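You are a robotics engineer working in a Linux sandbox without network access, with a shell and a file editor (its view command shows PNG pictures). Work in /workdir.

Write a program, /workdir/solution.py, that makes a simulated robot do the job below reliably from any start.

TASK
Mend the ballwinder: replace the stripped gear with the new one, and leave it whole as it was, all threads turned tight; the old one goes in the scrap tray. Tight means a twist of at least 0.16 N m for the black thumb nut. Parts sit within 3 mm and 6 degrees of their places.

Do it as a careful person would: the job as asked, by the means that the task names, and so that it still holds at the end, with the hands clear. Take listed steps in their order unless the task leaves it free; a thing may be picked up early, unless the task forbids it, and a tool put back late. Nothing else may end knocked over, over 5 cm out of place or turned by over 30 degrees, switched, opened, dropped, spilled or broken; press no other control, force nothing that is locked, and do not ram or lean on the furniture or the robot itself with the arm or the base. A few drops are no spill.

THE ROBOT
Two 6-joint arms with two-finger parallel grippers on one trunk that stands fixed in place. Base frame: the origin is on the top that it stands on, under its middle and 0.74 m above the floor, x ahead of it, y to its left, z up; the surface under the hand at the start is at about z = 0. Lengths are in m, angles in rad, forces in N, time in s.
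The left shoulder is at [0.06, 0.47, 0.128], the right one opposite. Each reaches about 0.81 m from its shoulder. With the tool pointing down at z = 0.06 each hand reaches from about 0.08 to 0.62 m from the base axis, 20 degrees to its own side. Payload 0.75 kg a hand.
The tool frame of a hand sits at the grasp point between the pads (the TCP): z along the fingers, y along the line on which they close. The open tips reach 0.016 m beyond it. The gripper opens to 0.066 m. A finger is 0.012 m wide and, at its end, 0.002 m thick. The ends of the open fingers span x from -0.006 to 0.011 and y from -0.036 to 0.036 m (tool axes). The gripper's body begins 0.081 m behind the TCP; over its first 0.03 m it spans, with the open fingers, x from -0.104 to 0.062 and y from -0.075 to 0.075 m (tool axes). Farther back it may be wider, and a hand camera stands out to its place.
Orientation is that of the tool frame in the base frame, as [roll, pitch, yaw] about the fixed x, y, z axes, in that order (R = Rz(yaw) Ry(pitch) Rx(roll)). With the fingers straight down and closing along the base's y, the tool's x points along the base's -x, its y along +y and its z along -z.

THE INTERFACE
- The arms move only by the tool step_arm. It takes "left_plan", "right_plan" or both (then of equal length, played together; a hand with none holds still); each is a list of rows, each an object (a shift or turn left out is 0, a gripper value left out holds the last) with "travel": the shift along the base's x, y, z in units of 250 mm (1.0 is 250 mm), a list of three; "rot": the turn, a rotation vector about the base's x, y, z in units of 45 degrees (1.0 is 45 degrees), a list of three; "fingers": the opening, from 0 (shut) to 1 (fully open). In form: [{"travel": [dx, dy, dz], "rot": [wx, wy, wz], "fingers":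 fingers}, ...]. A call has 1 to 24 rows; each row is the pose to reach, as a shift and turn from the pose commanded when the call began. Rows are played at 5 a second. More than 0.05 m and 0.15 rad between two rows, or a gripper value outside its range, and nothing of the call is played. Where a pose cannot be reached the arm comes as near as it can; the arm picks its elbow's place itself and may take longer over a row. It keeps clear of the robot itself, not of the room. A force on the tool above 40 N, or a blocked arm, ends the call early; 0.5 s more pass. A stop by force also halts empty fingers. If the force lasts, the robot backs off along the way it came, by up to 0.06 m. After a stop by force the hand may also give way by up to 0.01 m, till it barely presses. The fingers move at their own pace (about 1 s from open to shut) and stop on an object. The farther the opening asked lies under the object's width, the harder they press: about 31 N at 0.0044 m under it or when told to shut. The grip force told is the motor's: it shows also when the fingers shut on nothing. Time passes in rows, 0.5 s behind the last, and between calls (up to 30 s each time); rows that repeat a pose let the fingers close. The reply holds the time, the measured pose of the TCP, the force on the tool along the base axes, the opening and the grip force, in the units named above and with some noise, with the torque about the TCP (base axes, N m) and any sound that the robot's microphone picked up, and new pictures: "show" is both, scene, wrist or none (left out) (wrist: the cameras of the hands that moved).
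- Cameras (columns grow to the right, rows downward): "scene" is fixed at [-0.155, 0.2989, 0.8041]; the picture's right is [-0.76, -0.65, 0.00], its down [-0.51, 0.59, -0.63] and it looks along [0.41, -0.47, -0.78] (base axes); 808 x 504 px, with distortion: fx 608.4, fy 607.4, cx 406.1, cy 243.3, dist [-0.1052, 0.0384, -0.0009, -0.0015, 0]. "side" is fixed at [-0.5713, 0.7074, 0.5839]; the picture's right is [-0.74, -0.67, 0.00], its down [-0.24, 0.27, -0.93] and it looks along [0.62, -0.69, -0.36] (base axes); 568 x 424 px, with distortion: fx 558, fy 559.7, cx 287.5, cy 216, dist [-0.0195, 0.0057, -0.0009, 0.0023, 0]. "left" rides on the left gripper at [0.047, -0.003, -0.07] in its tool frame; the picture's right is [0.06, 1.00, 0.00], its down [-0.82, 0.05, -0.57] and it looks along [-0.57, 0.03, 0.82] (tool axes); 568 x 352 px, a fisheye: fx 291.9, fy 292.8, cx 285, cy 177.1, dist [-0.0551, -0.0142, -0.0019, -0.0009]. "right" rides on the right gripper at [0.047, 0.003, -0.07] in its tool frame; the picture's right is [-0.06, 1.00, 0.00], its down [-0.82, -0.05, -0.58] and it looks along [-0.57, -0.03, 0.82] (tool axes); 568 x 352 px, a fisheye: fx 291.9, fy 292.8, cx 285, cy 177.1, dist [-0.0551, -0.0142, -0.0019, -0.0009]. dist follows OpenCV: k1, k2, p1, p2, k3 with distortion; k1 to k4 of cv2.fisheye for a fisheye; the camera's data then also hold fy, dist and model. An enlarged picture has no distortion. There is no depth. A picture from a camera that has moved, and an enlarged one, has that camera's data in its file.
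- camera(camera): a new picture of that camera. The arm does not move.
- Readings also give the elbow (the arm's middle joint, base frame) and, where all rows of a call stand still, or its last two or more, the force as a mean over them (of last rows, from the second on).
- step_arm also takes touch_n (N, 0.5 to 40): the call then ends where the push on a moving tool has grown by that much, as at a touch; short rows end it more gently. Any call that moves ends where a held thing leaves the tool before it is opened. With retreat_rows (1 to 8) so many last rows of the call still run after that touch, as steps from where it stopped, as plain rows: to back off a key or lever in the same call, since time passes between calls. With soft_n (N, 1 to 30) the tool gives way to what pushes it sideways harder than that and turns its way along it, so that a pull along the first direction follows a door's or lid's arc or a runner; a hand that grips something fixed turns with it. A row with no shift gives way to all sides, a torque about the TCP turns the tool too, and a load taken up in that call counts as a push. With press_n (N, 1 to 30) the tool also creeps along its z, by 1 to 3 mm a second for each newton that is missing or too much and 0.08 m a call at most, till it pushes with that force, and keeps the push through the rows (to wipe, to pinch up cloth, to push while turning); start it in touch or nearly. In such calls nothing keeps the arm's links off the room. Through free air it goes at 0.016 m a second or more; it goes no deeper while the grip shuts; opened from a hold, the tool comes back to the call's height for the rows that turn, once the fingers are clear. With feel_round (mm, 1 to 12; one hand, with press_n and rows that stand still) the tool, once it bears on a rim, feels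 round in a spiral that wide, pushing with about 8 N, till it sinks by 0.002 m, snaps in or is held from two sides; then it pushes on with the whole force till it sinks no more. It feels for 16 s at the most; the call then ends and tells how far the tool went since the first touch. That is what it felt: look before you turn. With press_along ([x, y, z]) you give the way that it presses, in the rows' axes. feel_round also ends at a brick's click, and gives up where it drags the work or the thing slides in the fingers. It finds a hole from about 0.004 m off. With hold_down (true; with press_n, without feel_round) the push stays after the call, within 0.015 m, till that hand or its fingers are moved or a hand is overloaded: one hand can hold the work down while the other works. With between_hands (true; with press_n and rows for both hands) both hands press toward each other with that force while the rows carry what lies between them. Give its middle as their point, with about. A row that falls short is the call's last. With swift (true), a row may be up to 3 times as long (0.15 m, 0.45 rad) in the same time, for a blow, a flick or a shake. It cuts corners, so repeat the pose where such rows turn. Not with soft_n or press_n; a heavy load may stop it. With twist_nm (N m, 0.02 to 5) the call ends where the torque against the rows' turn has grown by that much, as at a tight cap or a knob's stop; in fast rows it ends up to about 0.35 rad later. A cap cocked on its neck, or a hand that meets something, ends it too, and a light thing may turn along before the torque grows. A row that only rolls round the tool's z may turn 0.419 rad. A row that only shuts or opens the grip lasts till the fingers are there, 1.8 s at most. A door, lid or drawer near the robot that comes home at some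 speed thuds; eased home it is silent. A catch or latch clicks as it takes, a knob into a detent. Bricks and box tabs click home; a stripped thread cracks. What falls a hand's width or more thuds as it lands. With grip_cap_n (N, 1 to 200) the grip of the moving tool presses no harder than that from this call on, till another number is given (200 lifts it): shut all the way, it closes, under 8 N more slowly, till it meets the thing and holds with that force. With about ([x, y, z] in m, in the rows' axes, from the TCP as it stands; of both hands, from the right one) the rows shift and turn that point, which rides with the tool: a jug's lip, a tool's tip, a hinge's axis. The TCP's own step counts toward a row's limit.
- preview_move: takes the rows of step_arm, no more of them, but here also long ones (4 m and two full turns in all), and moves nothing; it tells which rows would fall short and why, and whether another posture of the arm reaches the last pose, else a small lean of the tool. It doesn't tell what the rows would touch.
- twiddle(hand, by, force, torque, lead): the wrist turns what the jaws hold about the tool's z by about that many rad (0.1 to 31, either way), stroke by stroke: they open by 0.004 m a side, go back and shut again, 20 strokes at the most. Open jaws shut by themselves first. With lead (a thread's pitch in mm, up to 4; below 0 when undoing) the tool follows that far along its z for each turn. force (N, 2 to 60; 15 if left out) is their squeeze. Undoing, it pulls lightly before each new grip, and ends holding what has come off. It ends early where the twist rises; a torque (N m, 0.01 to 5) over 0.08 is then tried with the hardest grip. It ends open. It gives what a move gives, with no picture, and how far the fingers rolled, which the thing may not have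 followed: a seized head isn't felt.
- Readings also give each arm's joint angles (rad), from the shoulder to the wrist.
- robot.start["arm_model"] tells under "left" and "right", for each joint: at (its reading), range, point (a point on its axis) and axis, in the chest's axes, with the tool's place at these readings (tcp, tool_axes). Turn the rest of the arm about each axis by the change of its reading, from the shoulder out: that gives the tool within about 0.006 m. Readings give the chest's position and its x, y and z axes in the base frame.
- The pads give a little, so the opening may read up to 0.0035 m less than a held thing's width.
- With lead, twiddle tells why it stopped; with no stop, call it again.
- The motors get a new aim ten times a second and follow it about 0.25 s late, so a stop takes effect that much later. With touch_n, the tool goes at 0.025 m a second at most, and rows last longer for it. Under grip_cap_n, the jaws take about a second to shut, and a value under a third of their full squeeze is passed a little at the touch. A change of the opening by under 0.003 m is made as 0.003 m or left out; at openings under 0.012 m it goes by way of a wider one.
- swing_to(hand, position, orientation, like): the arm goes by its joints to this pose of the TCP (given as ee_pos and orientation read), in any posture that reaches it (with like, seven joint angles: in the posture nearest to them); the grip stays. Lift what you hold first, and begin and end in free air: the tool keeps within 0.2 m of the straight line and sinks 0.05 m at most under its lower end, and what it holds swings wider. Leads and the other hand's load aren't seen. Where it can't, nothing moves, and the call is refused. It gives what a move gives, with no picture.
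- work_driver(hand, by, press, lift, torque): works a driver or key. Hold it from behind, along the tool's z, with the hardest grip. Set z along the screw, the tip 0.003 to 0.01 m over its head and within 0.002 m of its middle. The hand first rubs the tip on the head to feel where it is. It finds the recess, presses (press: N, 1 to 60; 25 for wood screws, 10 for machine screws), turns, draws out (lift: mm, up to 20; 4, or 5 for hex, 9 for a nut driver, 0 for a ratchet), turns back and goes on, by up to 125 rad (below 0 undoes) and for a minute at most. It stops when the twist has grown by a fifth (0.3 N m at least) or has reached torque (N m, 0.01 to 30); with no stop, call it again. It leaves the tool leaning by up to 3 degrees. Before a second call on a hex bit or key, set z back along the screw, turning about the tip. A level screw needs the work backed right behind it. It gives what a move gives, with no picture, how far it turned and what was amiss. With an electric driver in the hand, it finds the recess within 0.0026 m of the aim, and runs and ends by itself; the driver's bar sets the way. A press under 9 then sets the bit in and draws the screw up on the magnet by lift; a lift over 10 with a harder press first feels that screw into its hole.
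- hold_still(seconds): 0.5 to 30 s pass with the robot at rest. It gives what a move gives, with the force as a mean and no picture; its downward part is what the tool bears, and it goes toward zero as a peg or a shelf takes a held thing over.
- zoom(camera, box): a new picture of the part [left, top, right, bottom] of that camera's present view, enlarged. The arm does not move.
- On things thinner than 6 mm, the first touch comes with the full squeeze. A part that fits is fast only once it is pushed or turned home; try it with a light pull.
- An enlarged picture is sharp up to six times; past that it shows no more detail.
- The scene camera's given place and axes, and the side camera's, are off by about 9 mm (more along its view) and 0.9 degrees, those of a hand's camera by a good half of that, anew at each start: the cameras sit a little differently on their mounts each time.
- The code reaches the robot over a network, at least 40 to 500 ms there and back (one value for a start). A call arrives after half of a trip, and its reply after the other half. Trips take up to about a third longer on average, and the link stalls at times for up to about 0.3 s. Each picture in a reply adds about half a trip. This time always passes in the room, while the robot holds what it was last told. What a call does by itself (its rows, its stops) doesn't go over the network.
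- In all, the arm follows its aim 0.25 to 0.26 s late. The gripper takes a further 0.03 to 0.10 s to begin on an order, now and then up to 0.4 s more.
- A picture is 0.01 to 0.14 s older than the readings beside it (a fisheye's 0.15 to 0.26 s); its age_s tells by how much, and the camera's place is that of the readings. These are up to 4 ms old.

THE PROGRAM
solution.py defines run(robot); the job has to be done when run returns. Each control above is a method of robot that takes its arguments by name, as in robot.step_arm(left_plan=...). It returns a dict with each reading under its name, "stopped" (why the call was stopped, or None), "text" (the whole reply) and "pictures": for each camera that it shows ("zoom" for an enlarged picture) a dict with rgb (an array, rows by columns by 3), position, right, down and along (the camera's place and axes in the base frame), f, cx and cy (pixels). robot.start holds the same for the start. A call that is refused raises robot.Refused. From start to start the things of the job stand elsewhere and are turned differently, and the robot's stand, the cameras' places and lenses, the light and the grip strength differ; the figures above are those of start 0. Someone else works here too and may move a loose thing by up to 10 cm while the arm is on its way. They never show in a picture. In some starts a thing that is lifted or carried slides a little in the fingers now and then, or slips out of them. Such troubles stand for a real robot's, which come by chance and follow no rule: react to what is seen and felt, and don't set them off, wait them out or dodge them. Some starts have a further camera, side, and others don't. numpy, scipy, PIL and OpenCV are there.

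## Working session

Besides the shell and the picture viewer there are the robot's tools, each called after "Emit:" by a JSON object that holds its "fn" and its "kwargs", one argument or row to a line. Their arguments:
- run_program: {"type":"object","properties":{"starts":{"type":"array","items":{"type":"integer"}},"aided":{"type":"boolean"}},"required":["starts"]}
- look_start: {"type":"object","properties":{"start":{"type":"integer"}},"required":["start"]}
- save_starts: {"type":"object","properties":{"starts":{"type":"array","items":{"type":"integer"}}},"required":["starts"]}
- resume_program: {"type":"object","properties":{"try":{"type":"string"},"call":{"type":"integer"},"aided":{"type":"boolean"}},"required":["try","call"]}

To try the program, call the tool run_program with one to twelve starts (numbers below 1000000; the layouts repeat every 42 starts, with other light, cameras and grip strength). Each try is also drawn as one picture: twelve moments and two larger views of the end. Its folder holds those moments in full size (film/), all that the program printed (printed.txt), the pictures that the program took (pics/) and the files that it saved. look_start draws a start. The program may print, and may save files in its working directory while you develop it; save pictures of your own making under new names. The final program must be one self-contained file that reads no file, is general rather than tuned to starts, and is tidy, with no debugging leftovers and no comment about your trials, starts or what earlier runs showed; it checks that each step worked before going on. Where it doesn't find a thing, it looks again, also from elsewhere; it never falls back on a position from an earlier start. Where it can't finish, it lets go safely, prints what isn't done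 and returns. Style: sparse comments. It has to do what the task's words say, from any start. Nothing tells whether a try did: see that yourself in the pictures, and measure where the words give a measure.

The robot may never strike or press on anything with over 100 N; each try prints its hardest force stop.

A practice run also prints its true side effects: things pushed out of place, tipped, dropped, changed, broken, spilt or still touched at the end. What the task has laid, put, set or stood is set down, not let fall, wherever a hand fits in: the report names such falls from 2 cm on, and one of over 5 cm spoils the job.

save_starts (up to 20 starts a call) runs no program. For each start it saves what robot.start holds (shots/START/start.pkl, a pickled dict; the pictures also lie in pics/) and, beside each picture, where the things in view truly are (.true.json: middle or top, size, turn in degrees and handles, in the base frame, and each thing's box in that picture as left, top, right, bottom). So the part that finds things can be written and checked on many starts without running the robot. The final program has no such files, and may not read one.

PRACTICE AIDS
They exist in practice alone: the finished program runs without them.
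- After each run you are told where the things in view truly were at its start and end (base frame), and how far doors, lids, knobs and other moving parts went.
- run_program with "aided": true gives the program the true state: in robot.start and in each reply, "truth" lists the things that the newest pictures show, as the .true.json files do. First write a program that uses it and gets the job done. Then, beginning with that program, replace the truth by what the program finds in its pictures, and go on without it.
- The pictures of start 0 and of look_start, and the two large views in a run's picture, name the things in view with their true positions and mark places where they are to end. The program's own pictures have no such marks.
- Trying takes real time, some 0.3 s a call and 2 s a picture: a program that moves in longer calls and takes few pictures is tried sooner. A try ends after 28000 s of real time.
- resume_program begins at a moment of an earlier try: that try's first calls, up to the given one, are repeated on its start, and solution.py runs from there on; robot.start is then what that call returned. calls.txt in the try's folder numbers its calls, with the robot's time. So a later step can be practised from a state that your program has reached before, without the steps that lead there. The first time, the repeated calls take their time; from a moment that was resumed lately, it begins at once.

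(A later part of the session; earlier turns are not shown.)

```bash
cd /workdir && ls -la . src dev runs runs/007_start0 runs/007_start0/pics && cat solution.py && cat dev/h.py
```

```text
.:
total 36
drwxr-xr-x  8 agent agent 4096 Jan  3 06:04 .
drwxr-xr-x 22 root  root  4096 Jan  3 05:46 ..
drwxr-xr-x  3 agent agent 4096 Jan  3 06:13 dev
drwxr-xr-x  2 agent agent 4096 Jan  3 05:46 pics
drwxr-xr-x  7 agent agent 4096 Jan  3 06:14 runs
drwxr-xr-x 62 agent agent 4096 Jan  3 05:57 shots
-rw-r--r--  1 agent agent  629 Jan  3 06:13 solution.py
drwxr-xr-x  3 agent agent 4096 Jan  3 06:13 src
drwxr-xr-x  3 agent agent 4096 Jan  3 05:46 start0

dev:
total 24412
drwxr-xr-x 3 agent agent    4096 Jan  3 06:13 .
drwxr-xr-x 8 agent agent    4096 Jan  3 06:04 ..
drwxr-xr-x 2 agent agent    4096 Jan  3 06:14 __pycache__
-rw-r--r-- 1 agent agent 2189138 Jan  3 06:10 a.png
-rw-r--r-- 1 agent agent 3323533 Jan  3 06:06 b.png
-rw-r--r-- 1 agent agent 1179298 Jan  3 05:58 c.png
-rw-r--r-- 1 agent agent    3078 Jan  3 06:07 draw.py
-rw-r--r-- 1 agent agent     649 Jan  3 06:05 ex.py
-rw-r--r-- 1 agent agent    2636 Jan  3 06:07 fing.py
-rw-r--r-- 1 agent agent     656 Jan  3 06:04 fr.py
-rw-r--r-- 1 agent agent    1002 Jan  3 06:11 fr2.py
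-rw-r--r-- 1 agent agent    3573 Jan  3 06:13 h.py
-rw-r--r-- 1 agent agent    1153 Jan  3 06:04 kin.py
-rw-r--r-- 1 agent agent    1009 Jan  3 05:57 look.py
-rw-r--r-- 1 agent agent 3618156 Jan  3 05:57 m0.png
-rw-r--r-- 1 agent agent 3545461 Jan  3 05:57 m1.png
-rw-r--r-- 1 agent agent 3608027 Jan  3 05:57 m2.png
-rw-r--r-- 1 agent agent 3651960 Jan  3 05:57 m3.png
-rw-r--r-- 1 agent agent 3582722 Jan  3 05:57 m4.png
-rw-r--r-- 1 agent agent     646 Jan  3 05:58 mont.py
-rw-r--r-- 1 agent agent  228498 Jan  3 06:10 obs.pkl
-rw-r--r-- 1 agent agent    1054 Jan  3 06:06 tips.py
-rw-r--r-- 1 agent agent    2850 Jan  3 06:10 wind.py

runs:
total 28
drwxr-xr-x 7 agent agent 4096 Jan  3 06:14 .
drwxr-xr-x 8 agent agent 4096 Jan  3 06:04 ..
drwxr-xr-x 4 agent agent 4096 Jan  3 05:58 004_start0
drwxr-xr-x 4 agent agent 4096 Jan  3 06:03 005_start0
drwxr-xr-x 4 agent agent 4096 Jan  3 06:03 005_start8
drwxr-xr-x 4 agent agent 4096 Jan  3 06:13 006_start0
drwxr-xr-x 4 agent agent 4096 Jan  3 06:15 007_start0

runs/007_start0:
total 12216
drwxr-xr-x 4 agent agent    4096 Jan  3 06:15 .
drwxr-xr-x 7 agent agent    4096 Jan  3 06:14 ..
-rw-r--r-- 1 agent agent     625 Jan  1  1970 calls.txt
drwxr-xr-x 2 agent agent    4096 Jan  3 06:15 film
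-rw-r--r-- 1 agent agent 1311778 Jan  1  1970 film.png
-rw-r--r-- 1 agent agent 7842810 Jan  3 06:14 log.pkl
drwxr-xr-x 2 agent agent    4096 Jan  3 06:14 pics
-rw-r--r-- 1 agent agent    1682 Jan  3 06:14 printed.txt
-rw-r--r-- 1 agent agent     629 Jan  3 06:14 solution.py
-rw-r--r-- 1 agent agent 3319393 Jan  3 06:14 state_35.pkl

runs/007_start0/pics:
total 5372
drwxr-xr-x 2 agent agent   4096 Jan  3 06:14 .
drwxr-xr-x 4 agent agent   4096 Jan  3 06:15 ..
-rw-r--r-- 1 agent agent    276 Jan  1  1970 000_left.json
-rw-r--r-- 1 agent agent 307493 Jan  1  1970 000_left.png
-rw-r--r-- 1 agent agent    277 Jan  1  1970 000_right.json
-rw-r--r-- 1 agent agent 243710 Jan  1  1970 000_right.png
-rw-r--r-- 1 agent agent    279 Jan  1  1970 000_scene.json
-rw-r--r-- 1 agent agent 639323 Jan  1  1970 000_scene.png
-rw-r--r-- 1 agent agent    279 Jan  1  1970 000_side.json
-rw-r--r-- 1 agent agent 335611 Jan  1  1970 000_side.png
-rw-r--r-- 1 agent agent    278 Jan  1  1970 005_right.json
-rw-r--r-- 1 agent agent 247216 Jan  1  1970 005_right.png
-rw-r--r-- 1 agent agent    199 Jan  1  1970 006_zoom.json
-rw-r--r-- 1 agent agent 349551 Jan  1  1970 006_zoom.png
-rw-r--r-- 1 agent agent    278 Jan  1  1970 009_right.json
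-rw-r--r-- 1 agent agent 252937 Jan  1  1970 009_right.png
-rw-r--r-- 1 agent agent    199 Jan  1  1970 010_zoom.json
-rw-r--r-- 1 agent agent 343702 Jan  1  1970 010_zoom.png
-rw-r--r-- 1 agent agent    277 Jan  1  1970 017_right.json
-rw-r--r-- 1 agent agent 243261 Jan  1  1970 017_right.png
-rw-r--r-- 1 agent agent    198 Jan  1  1970 018_zoom.json
-rw-r--r-- 1 agent agent 337874 Jan  1  1970 018_zoom.png
-rw-r--r-- 1 agent agent    275 Jan  1  1970 022_right.json
-rw-r--r-- 1 agent agent 232349 Jan  1  1970 022_right.png
-rw-r--r-- 1 agent agent    196 Jan  1  1970 023_zoom.json
-rw-r--r-- 1 agent agent 330184 Jan  1  1970 023_zoom.png
-rw-r--r-- 1 agent agent    278 Jan  1  1970 036_right.json
-rw-r--r-- 1 agent agent 234937 Jan  1  1970 036_right.png
-rw-r--r-- 1 agent agent    199 Jan  1  1970 037_zoom.json
-rw-r--r-- 1 agent agent 327205 Jan  1  1970 037_zoom.png
-rw-r--r-- 1 agent agent    279 Jan  1  1970 039_scene.json
-rw-r--r-- 1 agent agent 643191 Jan  1  1970 039_scene.png
-rw-r--r-- 1 agent agent    202 Jan  1  1970 040_zoom.json
-rw-r--r-- 1 agent agent 325249 Jan  1  1970 040_zoom.png

src:
total 44
drwxr-xr-x 3 agent agent  4096 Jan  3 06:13 .
drwxr-xr-x 8 agent agent  4096 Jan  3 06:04 ..
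drwxr-xr-x 2 agent agent  4096 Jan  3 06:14 __pycache__
-rw-r--r-- 1 agent agent  1526 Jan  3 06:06 a_geom.py
-rw-r--r-- 1 agent agent 12711 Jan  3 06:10 b_view.py
-rw-r--r-- 1 agent agent  1602 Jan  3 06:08 c_shapes.py
-rw-r--r-- 1 agent agent  6271 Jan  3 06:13 d_hand.py
import sys; sys.path.insert(0,'/workdir/dev')
from h import *
def run(robot):
    s=X(robot,flat(.14,.05,0,-np.pi/2));L,R=s.H['left'],s.H['right']
    L.go(down((.17,.3,.22),-np.pi/2));R.go(down((.17,-.1,.22),np.pi/2));s.look(R)
    R.go(s.at(41,0,155,90,px=3));s.look(R);s.settle(R,s.at(41,0,110,90,px=3));s.look(R);s.settle(R,s.at(41,0,110,90,px=3))
    R.set_fingers(0);s.st(R,'shut');s.look(R)
    del s.sh['cone']
    for i in range(12):
        R.play([[0,0,.005,0,0,0]]);s.st(R,'pull')
        if R.pose[2,3]>.16: break
    s.look(R);s.tr('cone','pinion','base');s.robot.zoom(camera='side',box=[200,240,300,320]);s.save()
import sys; sys.path.insert(0,'/workdir/src'); sys.path.insert(0,'/workdir/dev')
from d_hand import *
import pickle,time
from draw import draw,mont
f=lambda v:'['+' '.join('%.1f'%x for x in np.ravel(v))+']'
fg=lambda d:f(np.array(d)/([MM]*3+[DEG]*3))
class Tap:
    def __init__(s,robot,n=0): s.r=robot;s.n=n;s.start=robot.start;s.Refused=robot.Refused;s.truth={}
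    def __getattr__(s,k):
        if k.startswith('__'): raise AttributeError(k)
        def call(**a):
            r=getattr(s.r,k)(**a);s.n+=1
            for t in r.get('truth') or []:
                if 'centre' in t: s.truth[t['name']+(str(int(t['centre'][1]>.05)) if 'nut' in t['name'] else '')]=t
            ex=[l for l in r['text'].split('\n') if not l.startswith(('left_','right_','chest','t:','taken','left joints','right joints')) and 'times; it' not in l]
            if ex: print('   #%d %s: %s'%(s.n,k,' / '.join(ex)))
            return r
        return call
def xshapes():
    base=Shape(2).box(-118,118,-46,46,0,3.2).box(-116.3,116.3,-44.5,44.5,3.2,16.6).drum(17,39,7.8,x=100,rims=(0,)).drum(17,39,7.8,x=-100,rims=(0,))
    for x,r in ((-47,39),(9,23),(41,15)): base.solid([(x+r*np.cos(a),r*np.sin(a),z) for z in (17,28) for a in np.arange(20)*np.pi/10])
    return dict(base=base,plate=Shape().box(-114,114,-14,14,39,45),nutA=Shape().drum(45,59.6,12.2,x=-100).ring(59.6,3.2,-100),nutB=Shape().drum(45,59.6,12.2,x=100).ring(59.6,3.2,100),
      cone=Shape().drum(49,62,19.2,x=41,rims=(0,)).drum(62,67,24.2,x=41).drum(67,138,16.2,12.7,x=41,rims=(1,)),
      crank=Shape().drum(49,69.7,9.9,x=-47).box(-53.7,-40.3,-49.7,0,65,69.6).drum(69.7,94,8.1,x=-47,y=-43,rims=()))
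class X:
    def __init__(s,robot,W):
        s.robot=Tap(robot);s.W=W;s.H={n:Hand(s.robot,n) for n in ('left','right')};s.sh=xshapes();s.log=[]
        for h in s.H.values(): h.mount=find_mount([View(robot.start['pictures'][h.name])],h.opening,h.mount)
    def look(s,h,tag=''):
        V=h.views();C=h.doubt();T=h.pose;sc=[(fingers(h.opening),inv(h.mount),1.5*MM)]
        lay=lambda x:[(a,inv(moved(T,x)@h.mount)@s.W) for a in s.sh.values()]
        x=seek(V[0],lay,np.zeros(6),C,sc);x,C,q=fit(V,lay,x,C,sc,(4,3,2,2),centre=np.zeros(6));h.learn(x,C)
        print('look',s.robot.n,tag,fg(x),np.sum(q,0),'W',f(apply(inv(s.W),h.pose[:3,3])*1e3))
        s.log.append(dict(n=s.robot.n,tag=tag,pose=h.pose,mount=h.mount,opening=h.opening,q=h.q,reading=h.reading,V=[(v.rgb.astype(np.uint8),v.f,v.centre,v.dist) for v in V],parts=list(s.sh)))
    def at(s,x,y,z,yaw,lean=0,px=0): return down(apply(s.W,np.array([x,y,z])*MM),yaw*DEG,lean*DEG)@pose((-px*MM,0,-16*MM))
    def st(s,h,tag=''): print(tag,'#%d tip'%s.robot.n,f(apply(inv(s.W)@h.pose,(0,0,.016))*1e3),'ax',f(h.pose[:2,2]/DEG),'hd %.0f'%(heading(h.pose)/DEG),'F',f(h.force),'Tz %.2f op %.1f sq %.0f'%(h.torque[2],h.opening*1e3,h.squeeze))
    def settle(s,h,T,**k):
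        n=s.robot.n;ok=h.settle(T,**k);print('settle',ok,s.robot.n-n,fg(gap(h.pose,T)))
    def tr(s,*names):
        s.robot.camera(camera='scene')
        for k,t in s.robot.truth.items():
            if any(n in k for n in names): print('  true',k,t['centre'],t['yaw'],t['tilt'],t['foot_top_z'])
    def save(s):
        r=s.robot.r;s.robot.r=None;R=s.robot.Refused;s.robot.Refused=None;pickle.dump(s.log,open('log.pkl','wb'));log=s.log;s.log=[]
        pickle.dump(s,open('state_%d.pkl'%s.robot.n,'wb'));s.robot.r=r;s.robot.Refused=R;s.log=log;print('saved',s.robot.n)
def load(robot,path):
    s=pickle.load(open('/workdir/runs/'+path,'rb'));s.robot.r=robot;s.robot.Refused=robot.Refused;return s
```

```bash
cd /workdir && cat src/a_geom.py src/b_view.py src/c_shapes.py src/d_hand.py
```

```text
import cv2
import numpy as np
from scipy.optimize import least_squares
from scipy.spatial import ConvexHull
from scipy.spatial.transform import Rotation

MM = 1e-3
DEG = np.pi / 180


# ---------------------------------------------------------------- poses

def pose(p=(0, 0, 0), w=(0, 0, 0)):
    T = np.eye(4)
    T[:3, :3] = cv2.Rodrigues(np.array(w, float))[0]
    T[:3, 3] = p
    return T


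def inv(T):
    U = np.eye(4)
    U[:3, :3] = T[:3, :3].T
    U[:3, 3] = -T[:3, :3].T @ T[:3, 3]
    return U


def apply(T, P):
    return np.asarray(P) @ T[:3, :3].T + T[:3, 3]


def rotvec(R):
    return Rotation.from_matrix(R[:3, :3]).as_rotvec()


def gap(A, B):
    """Shift and turn, in outer axes, that lead from pose A to pose B."""
    return np.r_[B[:3, 3] - A[:3, 3], rotvec(B[:3, :3] @ A[:3, :3].T)]


def moved(T, d):
    U = pose(T[:3, 3] + d[:3], d[3:])
    U[:3, :3] = U[:3, :3] @ T[:3, :3]
    return U


def raised(T, dz):
    return pose((0, 0, dz)) @ T


def flat(x, y, z=0.0, yaw=0.0):
    return pose((x, y, z), (0, 0, yaw))


def down(p, yaw, lean=0.0):
    """Tool pose with the fingers down and the camera looking toward yaw."""
    return flat(*p, yaw) @ pose(w=(0, np.pi + lean, 0))


def yaw_of(T):
    return np.arctan2(T[1, 0], T[0, 0])


def heading(T):
    return np.arctan2(-T[0, 1], T[1, 1])


def tilt_of(T):
    return np.arccos(np.clip(abs(T[2, 2]), 0, 1))


def wrap(a, period=2 * np.pi):
    return (a + period / 2) % period - period / 2


def norm(v):
    return float(np.linalg.norm(v))
from a_geom import *  # BUILD


# ---------------------------------------------------------------- pictures

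class View:
    """A picture with its lens; points are given in the camera's frame."""

    def __init__(self, picture):
        self.rgb = picture["rgb"].astype(np.float32)
        self.f = np.array([picture["f"], picture.get("fy") or picture["f"]])
        self.centre = np.array([picture["cx"], picture["cy"]])
        self.dist = picture.get("dist")
        self.fisheye = picture.get("model") == "fisheye"
        self.stated = pose(picture["position"],
                           rotvec(np.c_[picture["right"], picture["down"], picture["along"]]))
        lit = np.ones(self.rgb.shape[:2], np.uint8)
        if self.fisheye:
            v, u = np.indices(lit.shape)
            lit[np.hypot(u - self.centre[0], v - self.centre[1]) > 0.49 * lit.shape[1]] = 0
        lit = cv2.erode(lit, np.ones((5, 5), np.uint8), borderValue=0)
        self.maps = {"lit": lit.astype(np.float32)}

    def project(self, P):
        x, y, z = np.moveaxis(np.asarray(P, float), -1, 0)
        if self.fisheye:
            r = np.hypot(x, y) + 1e-12
            t = np.minimum(np.arctan2(r, z), 1.35)
            scale = t * np.polyval([*self.dist[::-1], 1], t * t) / r
            x, y = x * scale, y * scale
        else:
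            z = np.maximum(z, 0.3 * np.hypot(x, y) + 1e-6)
            x, y = x / z, y / z
            if self.dist is not None:
                k1, k2, p1, p2, k3 = self.dist
                r2 = np.minimum(x * x + y * y, 1.2)
                scale = np.polyval([k3, k2, k1, 1], r2)
                x, y = (x * scale + 2 * p1 * x * y + p2 * (r2 + 2 * x * x),
                        y * scale + 2 * p2 * x * y + p1 * (r2 + 2 * y * y))
        return np.stack([x, y], -1) * self.f + self.centre

    def map(self, name):
        if name not in self.maps:
            self.maps[name] = TONES[name](cv2.GaussianBlur(self.rgb, (0, 0), 0.7)).astype(np.float32)
        return self.maps[name]

    def edge_distances(self):
        """Distance to the nearest edge, for each of eight edge directions."""
        if "edges" not in self.maps:
            root = cv2.GaussianBlur(np.sqrt(self.rgb + 10), (0, 0), 0.9)
            gx, gy = (cv2.Sobel(root, cv2.CV_32F, *d) * 25 for d in ((1, 0), (0, 1)))
            channel = (gx * gx + gy * gy).argmax(-1)[..., None]
            gx, gy = (np.take_along_axis(g, channel, -1)[..., 0] for g in (gx, gy))
            edge = cv2.Canny(gx.astype(np.int16), gy.astype(np.int16), 30, 60, L2gradient=True) * self.maps["lit"] > 0
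            angle = np.arctan2(gy, gx)
            self.maps["edges"] = np.array([
                cv2.distanceTransform(np.uint8(~edge | (abs(wrap(angle - k * np.pi / 8, np.pi)) > 0.4)),
                                      cv2.DIST_L2, 3) for k in range(8)])
        return self.maps["edges"]

    def sample(self, name, uv):
        return sample(self.map(name), uv)

    def shows(self, uv):
        return self.sample("lit", uv) > 0.99


def sample(image, uv):
    count = uv[..., 0].size
    grid = np.zeros((-(-count // 1000) * 1000 or 1000, 2), np.float32)
    grid[:count] = uv.reshape(-1, 2)
    out = cv2.remap(image, grid.reshape(-1, 1000, 2), None, cv2.INTER_LINEAR, borderMode=cv2.BORDER_REPLICATE)
    return out.reshape(len(grid), -1)[:count].reshape(uv.shape[:-1] + image.shape[2:])


def ramp(x, zero, one):
    return np.clip((x - zero) / (one - zero), 0, 1)


def ratio(rgb, i, j):
    return np.log((rgb[..., i] + 8) / (rgb[..., j] + 8))


TONES = {
    "tone": lambda c: c,
    "dark": lambda c: -np.log(c.max(-1) + 15),
    "green": lambda c: ramp(ratio(c, 1, 0), 0.0, 0.3) * ramp(ratio(c, 1, 2), -0.25, -0.1),
}


# ---------------------------------------------------------------- shapes

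class Shape:
    """Convex solids and their edges; sizes are given in mm."""

    def __init__(self, step=1.5):
        self.step = step
        self.points, self.tangents = np.zeros((0, 3)), np.zeros((0, 3))
        self.solids, self.drums = [], []

    def add(self, P, tangent):
        self.points = np.r_[self.points, P * MM]
        self.tangents = np.r_[self.tangents, np.broadcast_to(tangent, P.shape)]
        return self

    def spread(self, length):
        n = max(int(length / self.step + 0.37), 2)
        return (np.arange(n)[:, None] + 0.5) / n

    def line(self, *corners):
        for a, b in zip(np.array(corners[:-1], float), np.array(corners[1:], float)):
            self.add(a + (b - a) * self.spread(norm(b - a)), (b - a) / norm(b - a))
        return self

    def ring(self, z, r, x=0, y=0):
        t = 2 * np.pi * self.spread(max(2 * np.pi * r, 24 * self.step))
        return self.add(np.c_[x + r * np.cos(t), y + r * np.sin(t), z + 0 * t],
                        np.c_[-np.sin(t), np.cos(t), 0 * t])

    def solid(self, corners):
        corners = np.array(corners, float) * MM
        planes = np.unique(ConvexHull(corners).equations.round(6), axis=0)
        self.solids.append((corners, planes))
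        return self

    def box(self, x0, x1, y0, y1, z0, z1):
        loop = [(x0, y0), (x1, y0), (x1, y1), (x0, y1), (x0, y0)]
        for z in (z0, z1):
            self.line(*[(*c, z) for c in loop])
        for c in loop[:4]:
            self.line((*c, z0), (*c, z1))
        return self.solid([(*c, z) for c in loop[:4] for z in (z0, z1)])

    def drum(self, z0, z1, r0, r1=None, x=0, y=0, rims=(0, 1)):
        ends = (z0, r0), (z1, r1 or r0)
        for i in rims:
            self.ring(*ends[i], x, y)
        t = self.spread(z1 - z0)
        self.drums.append((np.array([x, y]) * MM, (ends[0] + np.subtract(*ends[::-1]) * t) * MM,
                           (ends[1][1] - r0) / (z1 - z0)))
        turn = np.arange(20) * np.pi / 10
        return self.solid([(x + r * np.cos(a), y + r * np.sin(a), z) for z, r in ends for a in turn])

    def edges(self, eye):
        """Edge points and their directions, with the drums' outlines as seen from eye."""
        points, tangents = [self.points], [self.tangents]
        for centre, zr, slope in self.drums:
            d = eye[:2] - centre
            cosine = (zr[0, 1] + slope * (eye[2] - zr[0, 0])) / (norm(d) + 1e-9)
            if abs(cosine) < 0.95:
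                for a in np.arctan2(d[1], d[0]) + np.array([-1, 1]) * np.arccos(cosine):
                    u = np.array([np.cos(a), np.sin(a)])
                    points.append(np.c_[centre + zr[:, 1:] * u, zr[:, 0]])
                    tangents.append(np.tile([*slope * u, 1], (len(zr), 1)))
        return np.vstack(points), np.vstack(tangents)

    def hides(self, eye, P, grow):
        hidden = np.zeros(len(P), bool)
        for _, planes in self.solids:
            start = planes[:, :3] @ eye + planes[:, 3] - grow
            rate = (P - eye) @ planes[:, :3].T + 1e-15
            t = -start / rate
            enter = np.where(rate < 0, t, 0).max(1, initial=0)
            hidden |= enter < np.where(rate > 0, t, 1).min(1, initial=1)
        return hidden


def visible_edges(shape, T, screens):
    """The edges of a shape at T (camera frame) that neither it nor the screens hide."""
    eye = inv(T)[:3, 3]
    P, D = shape.edges(eye)
    seen = ~shape.hides(eye, P, -0.15 * MM)
    P, D = P[seen], D[seen]
    for screen, S, grow in screens:
        S = inv(S)
        seen = ~screen.hides(S[:3, 3], apply(S @ T, P), grow)
        P, D = P[seen], D[seen]
    return P, D


def edge_pixels(view, T, P, D):
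    uv = view.project(apply(T, P))
    along = view.project(apply(T, P + 0.2 * MM * D)) - uv
    along /= np.linalg.norm(along, axis=-1, keepdims=True) + 1e-12
    return uv, along[..., ::-1] * (1, -1)


def find_edges(view, tone, uv, normal, reach, least):
    """Offset along each normal to the best edge within reach, and its weight."""
    steps = np.arange(-reach - 1.5, reach + 1.6, 0.5)
    across = uv[:, None] + steps[:, None] * normal[:, None]
    side = normal[:, None, ::-1] * (1, -1)
    profile = sum(view.sample(tone, across + k * side) for k in (-1, 0, 1)) / 3
    if tone == "tone":
        profile /= 2 * np.sqrt(profile.mean((1, 2), keepdims=True) + 10)
    slope = (profile[:, 4:] - profile[:, :-4]).reshape(len(uv), len(steps) - 4, -1)
    g = np.linalg.norm(slope, axis=-1) * view.shows(across[:, 2:-2])
    before, here, after = g[:, :-2], g[:, 1:-1], g[:, 2:]
    offsets = steps[3:-3]
    peaks = np.where((here >= before) & (here > after) & (here > least), here, 0)
    best = (np.sqrt(peaks) * np.exp(-(offsets / reach) ** 2)).argmax(1)
    a, b, c, peak = (m[np.arange(len(uv)), best] for m in (before, here, after, peaks))
    fine = np.clip(0.25 * (a - c) / np.minimum(a - 2 * b + c, -1e-6), -0.25, 0.25)
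    return offsets[best] + fine, np.clip(peak / (4 * least), 0, 1)


def firmness(sigma):
    return np.linalg.inv(sigma) if np.ndim(sigma) == 2 else np.diag(np.array(sigma, float) ** -2)


def seek(view, layout, x, sigma, screens=()):
    """Random search around x, ever finer, for the place where the shapes' edges meet the picture's."""
    rng = np.random.default_rng(0)
    x = np.array(x, float)
    items = layout(x)
    nudged = [layout(x + d) for d in np.eye(len(x)) * 1e-5]
    found = []
    for i, (shape, T) in enumerate(items):
        P, D = visible_edges(shape, T, [*screens, *[(s, S, 0.0) for s, S in items[:i] + items[i + 1:]]])
        uv, normal = edge_pixels(view, T, P, D)
        J = np.stack([view.project(apply(n[i][1], P)) - uv for n in nudged], -1) * 1e5
        seen = view.shows(uv)
        found.append((uv[seen], normal[seen], J[seen]))
    uv, normal, J = (np.concatenate(m) for m in zip(*found))
    if len(uv) < 10:
        return x
    way = np.round(np.arctan2(normal[:, 1], normal[:, 0]) * 8 / np.pi).astype(int) % 8
    share = np.bincount(way)[way] ** -0.7
    used = rng.choice(len(uv), min(len(uv), 300), False, share / share.sum())
    uv, way, J = uv[used], way[used], J[used].reshape(-1, len(x))
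    distances, prior, motion = view.edge_distances(), firmness(sigma), J.T @ J / len(uv)
    limit = np.array(distances.shape[:0:-1]) - 1
    spread = np.sqrt(np.trace(np.linalg.solve(prior, motion)))
    best = np.zeros((1, len(x)))
    for stage, scale in enumerate(np.geomspace(max(spread / 2.5, 1.5), 0.5, 7)):
        cover = np.linalg.inv(prior + motion / scale ** 2 if stage else prior / 1.5)
        tries = rng.multivariate_normal(0 * x, cover, 800 if stage else 2500, check_valid="ignore")
        tries = np.r_[best, tries + best[np.arange(len(tries)) % len(best)]]
        at = np.clip(np.rint(uv + (tries @ J.T).reshape(len(tries), -1, 2)), 0, limit).astype(int)
        cost = np.minimum(distances[way, at[..., 1], at[..., 0]] / (1.5 * scale + 1.5), 1).mean(1)
        cost += 0.002 * ((tries @ prior) * tries).sum(1)
        best = tries[cost.argsort()[:max(60 >> stage, 8)]]
    return x + best[0]


def fit(views, layout, x, sigma, screens=(), reaches=(6, 4, 3, 2, 2), tone="tone", least=0.35, centre=None):
    """Fit x so that the shapes of layout(x) lie on the pictures' edges.

    Gives x, its covariance, and for each shape the counts of matched and of visible edge points.
    """
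    x = np.array(x, float)
    centre = x.copy() if centre is None else centre
    prior = firmness(sigma)
    for reach in reaches:
        items = layout(x)
        nudged = [layout(x + d) for d in np.eye(len(x)) * 1e-5]
        rows = [np.zeros((0, len(x) + 3))]
        for i, (shape, T) in enumerate(items):
            others = [(s, S, 0.0) for s, S in items[:i] + items[i + 1:]]
            all_P, all_D = visible_edges(shape, T, [*screens, *others])
            for view in views:
                uv, normal = edge_pixels(view, T, all_P, all_D)
                seen = view.shows(uv)
                if seen.any():
                    P, uv, normal = all_P[seen], uv[seen], normal[seen]
                    J = [((view.project(apply(n[i][1], P)) - uv) * normal).sum(1) * 1e5 for n in nudged]
                    offset, weight = find_edges(view, tone, uv, normal, reach, least)
                    rows.append(np.c_[np.transpose(J), offset, weight, np.full(len(P), i)])
        rows = np.vstack(rows)
        J, (offset, weight, owner) = rows[:, :-3], rows[:, -3:].T
        step = np.zeros(len(x))
        for scale in np.geomspace(reach, max(reach / 5, 0.5), 6):
            w = 0.25 * weight / (1 + ((offset - J @ step) / scale) ** 2) ** 2
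            H = J.T @ (J * w[:, None]) + prior
            step = np.linalg.solve(H, J.T @ (w * offset) + prior @ (centre - x))
        x += step
    matched = (weight > 0) & (abs(offset - J @ step) < 1.0)
    return x, np.linalg.inv(H), [(matched[owner == i].sum(), (owner == i).sum()) for i in range(len(items))]
from b_view import *  # BUILD


def fingers(opening):
    shape = Shape(1.0)
    for side in (1, -1):
        flip = np.array([1, side, 1])
        root = np.array([0, opening / MM / 2, 0])
        shape.line(*(root + [(14.95, 14.83, -14.05), (9.05, 1.56, 15.95), (9.05, -0.02, 15.95),
                             (-0.72, -0.15, 15.6), (-22.89, 6.07, -44.4)]) * flip)
        shape.solid((root + [(9.05, 0, 15.95), (9.05, 1.5, 15.95), (-0.7, -0.1, 15.6), (-0.7, 1.5, 15.6),
                             (22.7, 32.3, -54), (22.7, 7.3, -54), (-26.3, 7.2, -54), (-26.3, 32, -54)]) * flip)
        shape.solid((root + [(x, y, z) for x in (12, 28) for y in (6, 26) for z in (-38, -62)]) * flip)
    return shape


def find_mount(views, opening, stated):
    """The hand camera's true pose in the tool frame, from the outline of the fingers."""
    shape, view = fingers(opening), views[0]
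    P, D = shape.points[::3], shape.tangents[::3]
    inward = 5 * edge_pixels(view, inv(stated), P, D)[1] * np.sign(P[:, 1:2])
    shifts = np.mgrid[-18:19:2, -16:17:2, -24:25:3].reshape(3, -1).T * MM
    uv = view.project(apply(inv(stated), P - shifts[:, None]))
    contrast = np.clip(view.sample("dark", uv + inward) - view.sample("dark", uv - inward), -0.7, 0.7)
    x, _, [(matched, count)] = fit(views, lambda x: [(shape, inv(moved(stated, x)))],
                                   np.r_[shifts[contrast.mean(1).argmax()], 0, 0, 0],
                                   [6 * MM] * 3 + [0.35 * DEG] * 3, reaches=(10, 6, 4, 2, 2), centre=np.zeros(6))
    return moved(stated, x) if matched > 0.7 * count else None
from c_shapes import *  # BUILD


# ---------------------------------------------------------------- one arm

JOINTS = [0, 1, 3, 4, 5, 6]
PLAY = np.array([2.5, 11.0, 5.0, 1.5, 4.0, 2.5]) * 1e-3
OPEN = 66 * MM
CLOSE_UP = [150, 0, 420, 270]


class Trouble(Exception):
    pass


class Hand:
    """An arm whose true pose is its reading plus an error learnt from its camera."""

    def __init__(self, robot, name):
        self.robot, self.name = robot, name
        model, chest = robot.start["arm_model"][name], np.array(robot.start["chest position"])
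        self.zero, self.limits, self.axes = (np.array(model[k])[JOINTS] for k in ("at", "range", "axis"))
        self.pivots = np.array(model["point"])[JOINTS] + chest
        self.tool = pose(model["tcp"] + chest, rotvec(np.transpose(model["tool_axes"])))
        self.shoulder = self.pivots[1]
        self.take(robot.start)
        self.mount = inv(self.reading) @ View(robot.start["pictures"][name]).stated
        self.slack = np.zeros(6)
        self.errors = np.zeros(26)
        self.cover = np.diag(np.r_[[2 * DEG] * 6, [0.06] * 2, [0.5 * MM] * 3, [0.3 * DEG] * 3,
                                   [8 * MM] * 3, [1.5 * DEG] * 3, [MM] * 3, [0.3 * DEG] * 3] ** 2)
        self.seen_at = self.reading
        self.held, self.grip = None, None

    def forward(self, q):
        T, columns = np.eye(4), []
        for axis, pivot, turn in zip(self.axes, self.pivots, q - self.zero):
            columns.append((T[:3, :3] @ axis, apply(T, pivot)))
            T = T @ pose(pivot, axis * turn) @ pose(-pivot)
        T = T @ self.tool
        axes, pivots = np.transpose(columns, (1, 0, 2))
        return T, np.c_[np.cross(axes, T[:3, 3] - pivots), axes].T

    def joints_for(self, T, q):
        for _ in range(30):
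            here, J = self.forward(q)
            miss = gap(here, T)
            if norm(miss) < 1e-6:
                break
            step = np.linalg.solve(J.T @ J + 1e-5 * np.eye(6), J.T @ miss)
            q = q + step / max(1, abs(step).max() / 0.4)
        return q

    def take(self, reply):
        self.reply = reply
        get = lambda key: np.array(reply[f"{self.name}_{key}"])
        self.reading = pose(get("ee_pos"), Rotation.from_euler("xyz", get("orientation")).as_rotvec())
        self.q = self.joints_for(self.reading, get("joint angles")[JOINTS])
        self.opening, self.squeeze = float(get("opening")), float(get("finger_force"))
        self.force, self.torque = get("force"), get("wrist_torque")

    def error_basis(self, q):
        T, J = self.forward(q)
        sag = [J[:, 1] * (norm(T[:2, 3] - self.shoulder[:2]) - 0.4), J[:, 2] * (abs(J[2, 2]) - 0.28)]
        return np.c_[J, np.transpose(sag), np.kron(np.eye(2), T[:3, :3]), np.eye(6), np.eye(6)]

    @property
    def pose(self):
        return moved(self.reading, self.error_basis(self.q) @ self.errors)

    def doubt(self):
        """Covariance of the true pose; it grows with the way gone since the last picture."""
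        way = gap(self.seen_at, self.reading)
        keep = np.r_[np.ones(20), np.full(6, 0.95 * np.exp(-norm(way[:3]) / 0.15 - norm(way[3:]) / 1.5))]
        self.errors *= keep
        self.cover *= np.outer(keep, keep)
        self.cover[20:, 20:] += np.diag(np.r_[[1.5 * MM] * 3, [0.4 * DEG] * 3] ** 2) * (1 - keep[-1] ** 2)
        self.seen_at = self.reading
        B = self.error_basis(self.q)
        return B @ self.cover @ B.T

    def learn(self, shift, cover):
        B = self.error_basis(self.q)
        before = B @ self.cover @ B.T
        gain = self.cover @ B.T @ np.linalg.inv(before)
        share = np.eye(6) - cover @ np.linalg.inv(before)
        cover = cover + share @ np.diag(np.r_[[0.3 * MM] * 3, [0.15 * DEG] * 3] ** 2) @ share.T
        self.errors += gain @ shift
        self.cover -= gain @ (before - cover) @ gain.T

    def views(self):
        self.take(self.robot.hold_still(seconds=0.5))
        return [View(self.robot.camera(camera=self.name)["pictures"][self.name]),
                View(self.robot.zoom(camera=self.name, box=CLOSE_UP)["pictures"]["zoom"])]

    def play(self, steps, opening=None, **options):
        """Run rows given as shifts and turns; tells whether they ran to their end."""
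        rows = [{"travel": (d[:3] / 0.25).tolist(), "rot": (d[3:] / (45 * DEG)).tolist()} for d in np.array(steps, float)]
        for row in rows if opening is not None else ():
            row["fingers"] = float(np.clip(opening / OPEN, 0, 1))
        aim = self.q + self.slack
        aim = self.joints_for(moved(self.forward(aim)[0], steps[-1]), aim)
        self.take(self.robot.step_arm(**{self.name + "_plan": rows}, **options))
        self.slack = np.clip(wrap(aim - self.q), -PLAY, PLAY)
        return not self.reply["stopped"]

    def way_to(self, T):
        """The change of command that brings the hand to T, taking up the joints' play."""
        q = self.joints_for(moved(self.reading, gap(self.pose, T)), self.q)
        q = self.joints_for(moved(T, -self.error_basis(q) @ self.errors), q)
        urge = np.clip((q - self.q) / 0.004, -1, 1)
        slack = self.slack + abs(urge) * (np.sign(urge) * PLAY - self.slack)
        return gap(self.forward(self.q + self.slack)[0], self.forward(q + slack)[0])

    def go(self, T, speed=0.12, opening=None, **options):
        way = self.way_to(T)
        n = int(max(norm(way[:3]) / speed * 5, norm(way[3:]) / 0.13)) + 1
        if n > 23:
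            return (self.go(moved(self.pose, gap(self.pose, T) / 2), speed, opening, **options)
                    and self.go(T, speed, opening, **options))
        shares = np.arange(1, n + 1) / n if n < 3 else np.r_[(np.arange(n) + 0.6) / n, 1]
        return self.play(np.outer(shares, way), opening, **options)

    def settle(self, T, across=0.6 * MM, height=1.2 * MM, turn=0.6 * DEG, tries=12):
        for _ in range(tries):
            miss = gap(self.pose, T)
            if norm(miss[:2]) < across and abs(miss[2]) < height and norm(miss[3:]) < turn:
                return True
            if not self.go(T if norm(miss[:3]) > 3 * MM else moved(self.pose, 0.7 * miss), 0.05):
                break
        return False

    def set_fingers(self, opening, **options):
        self.play(np.zeros((2, 6)), opening, **options)
```

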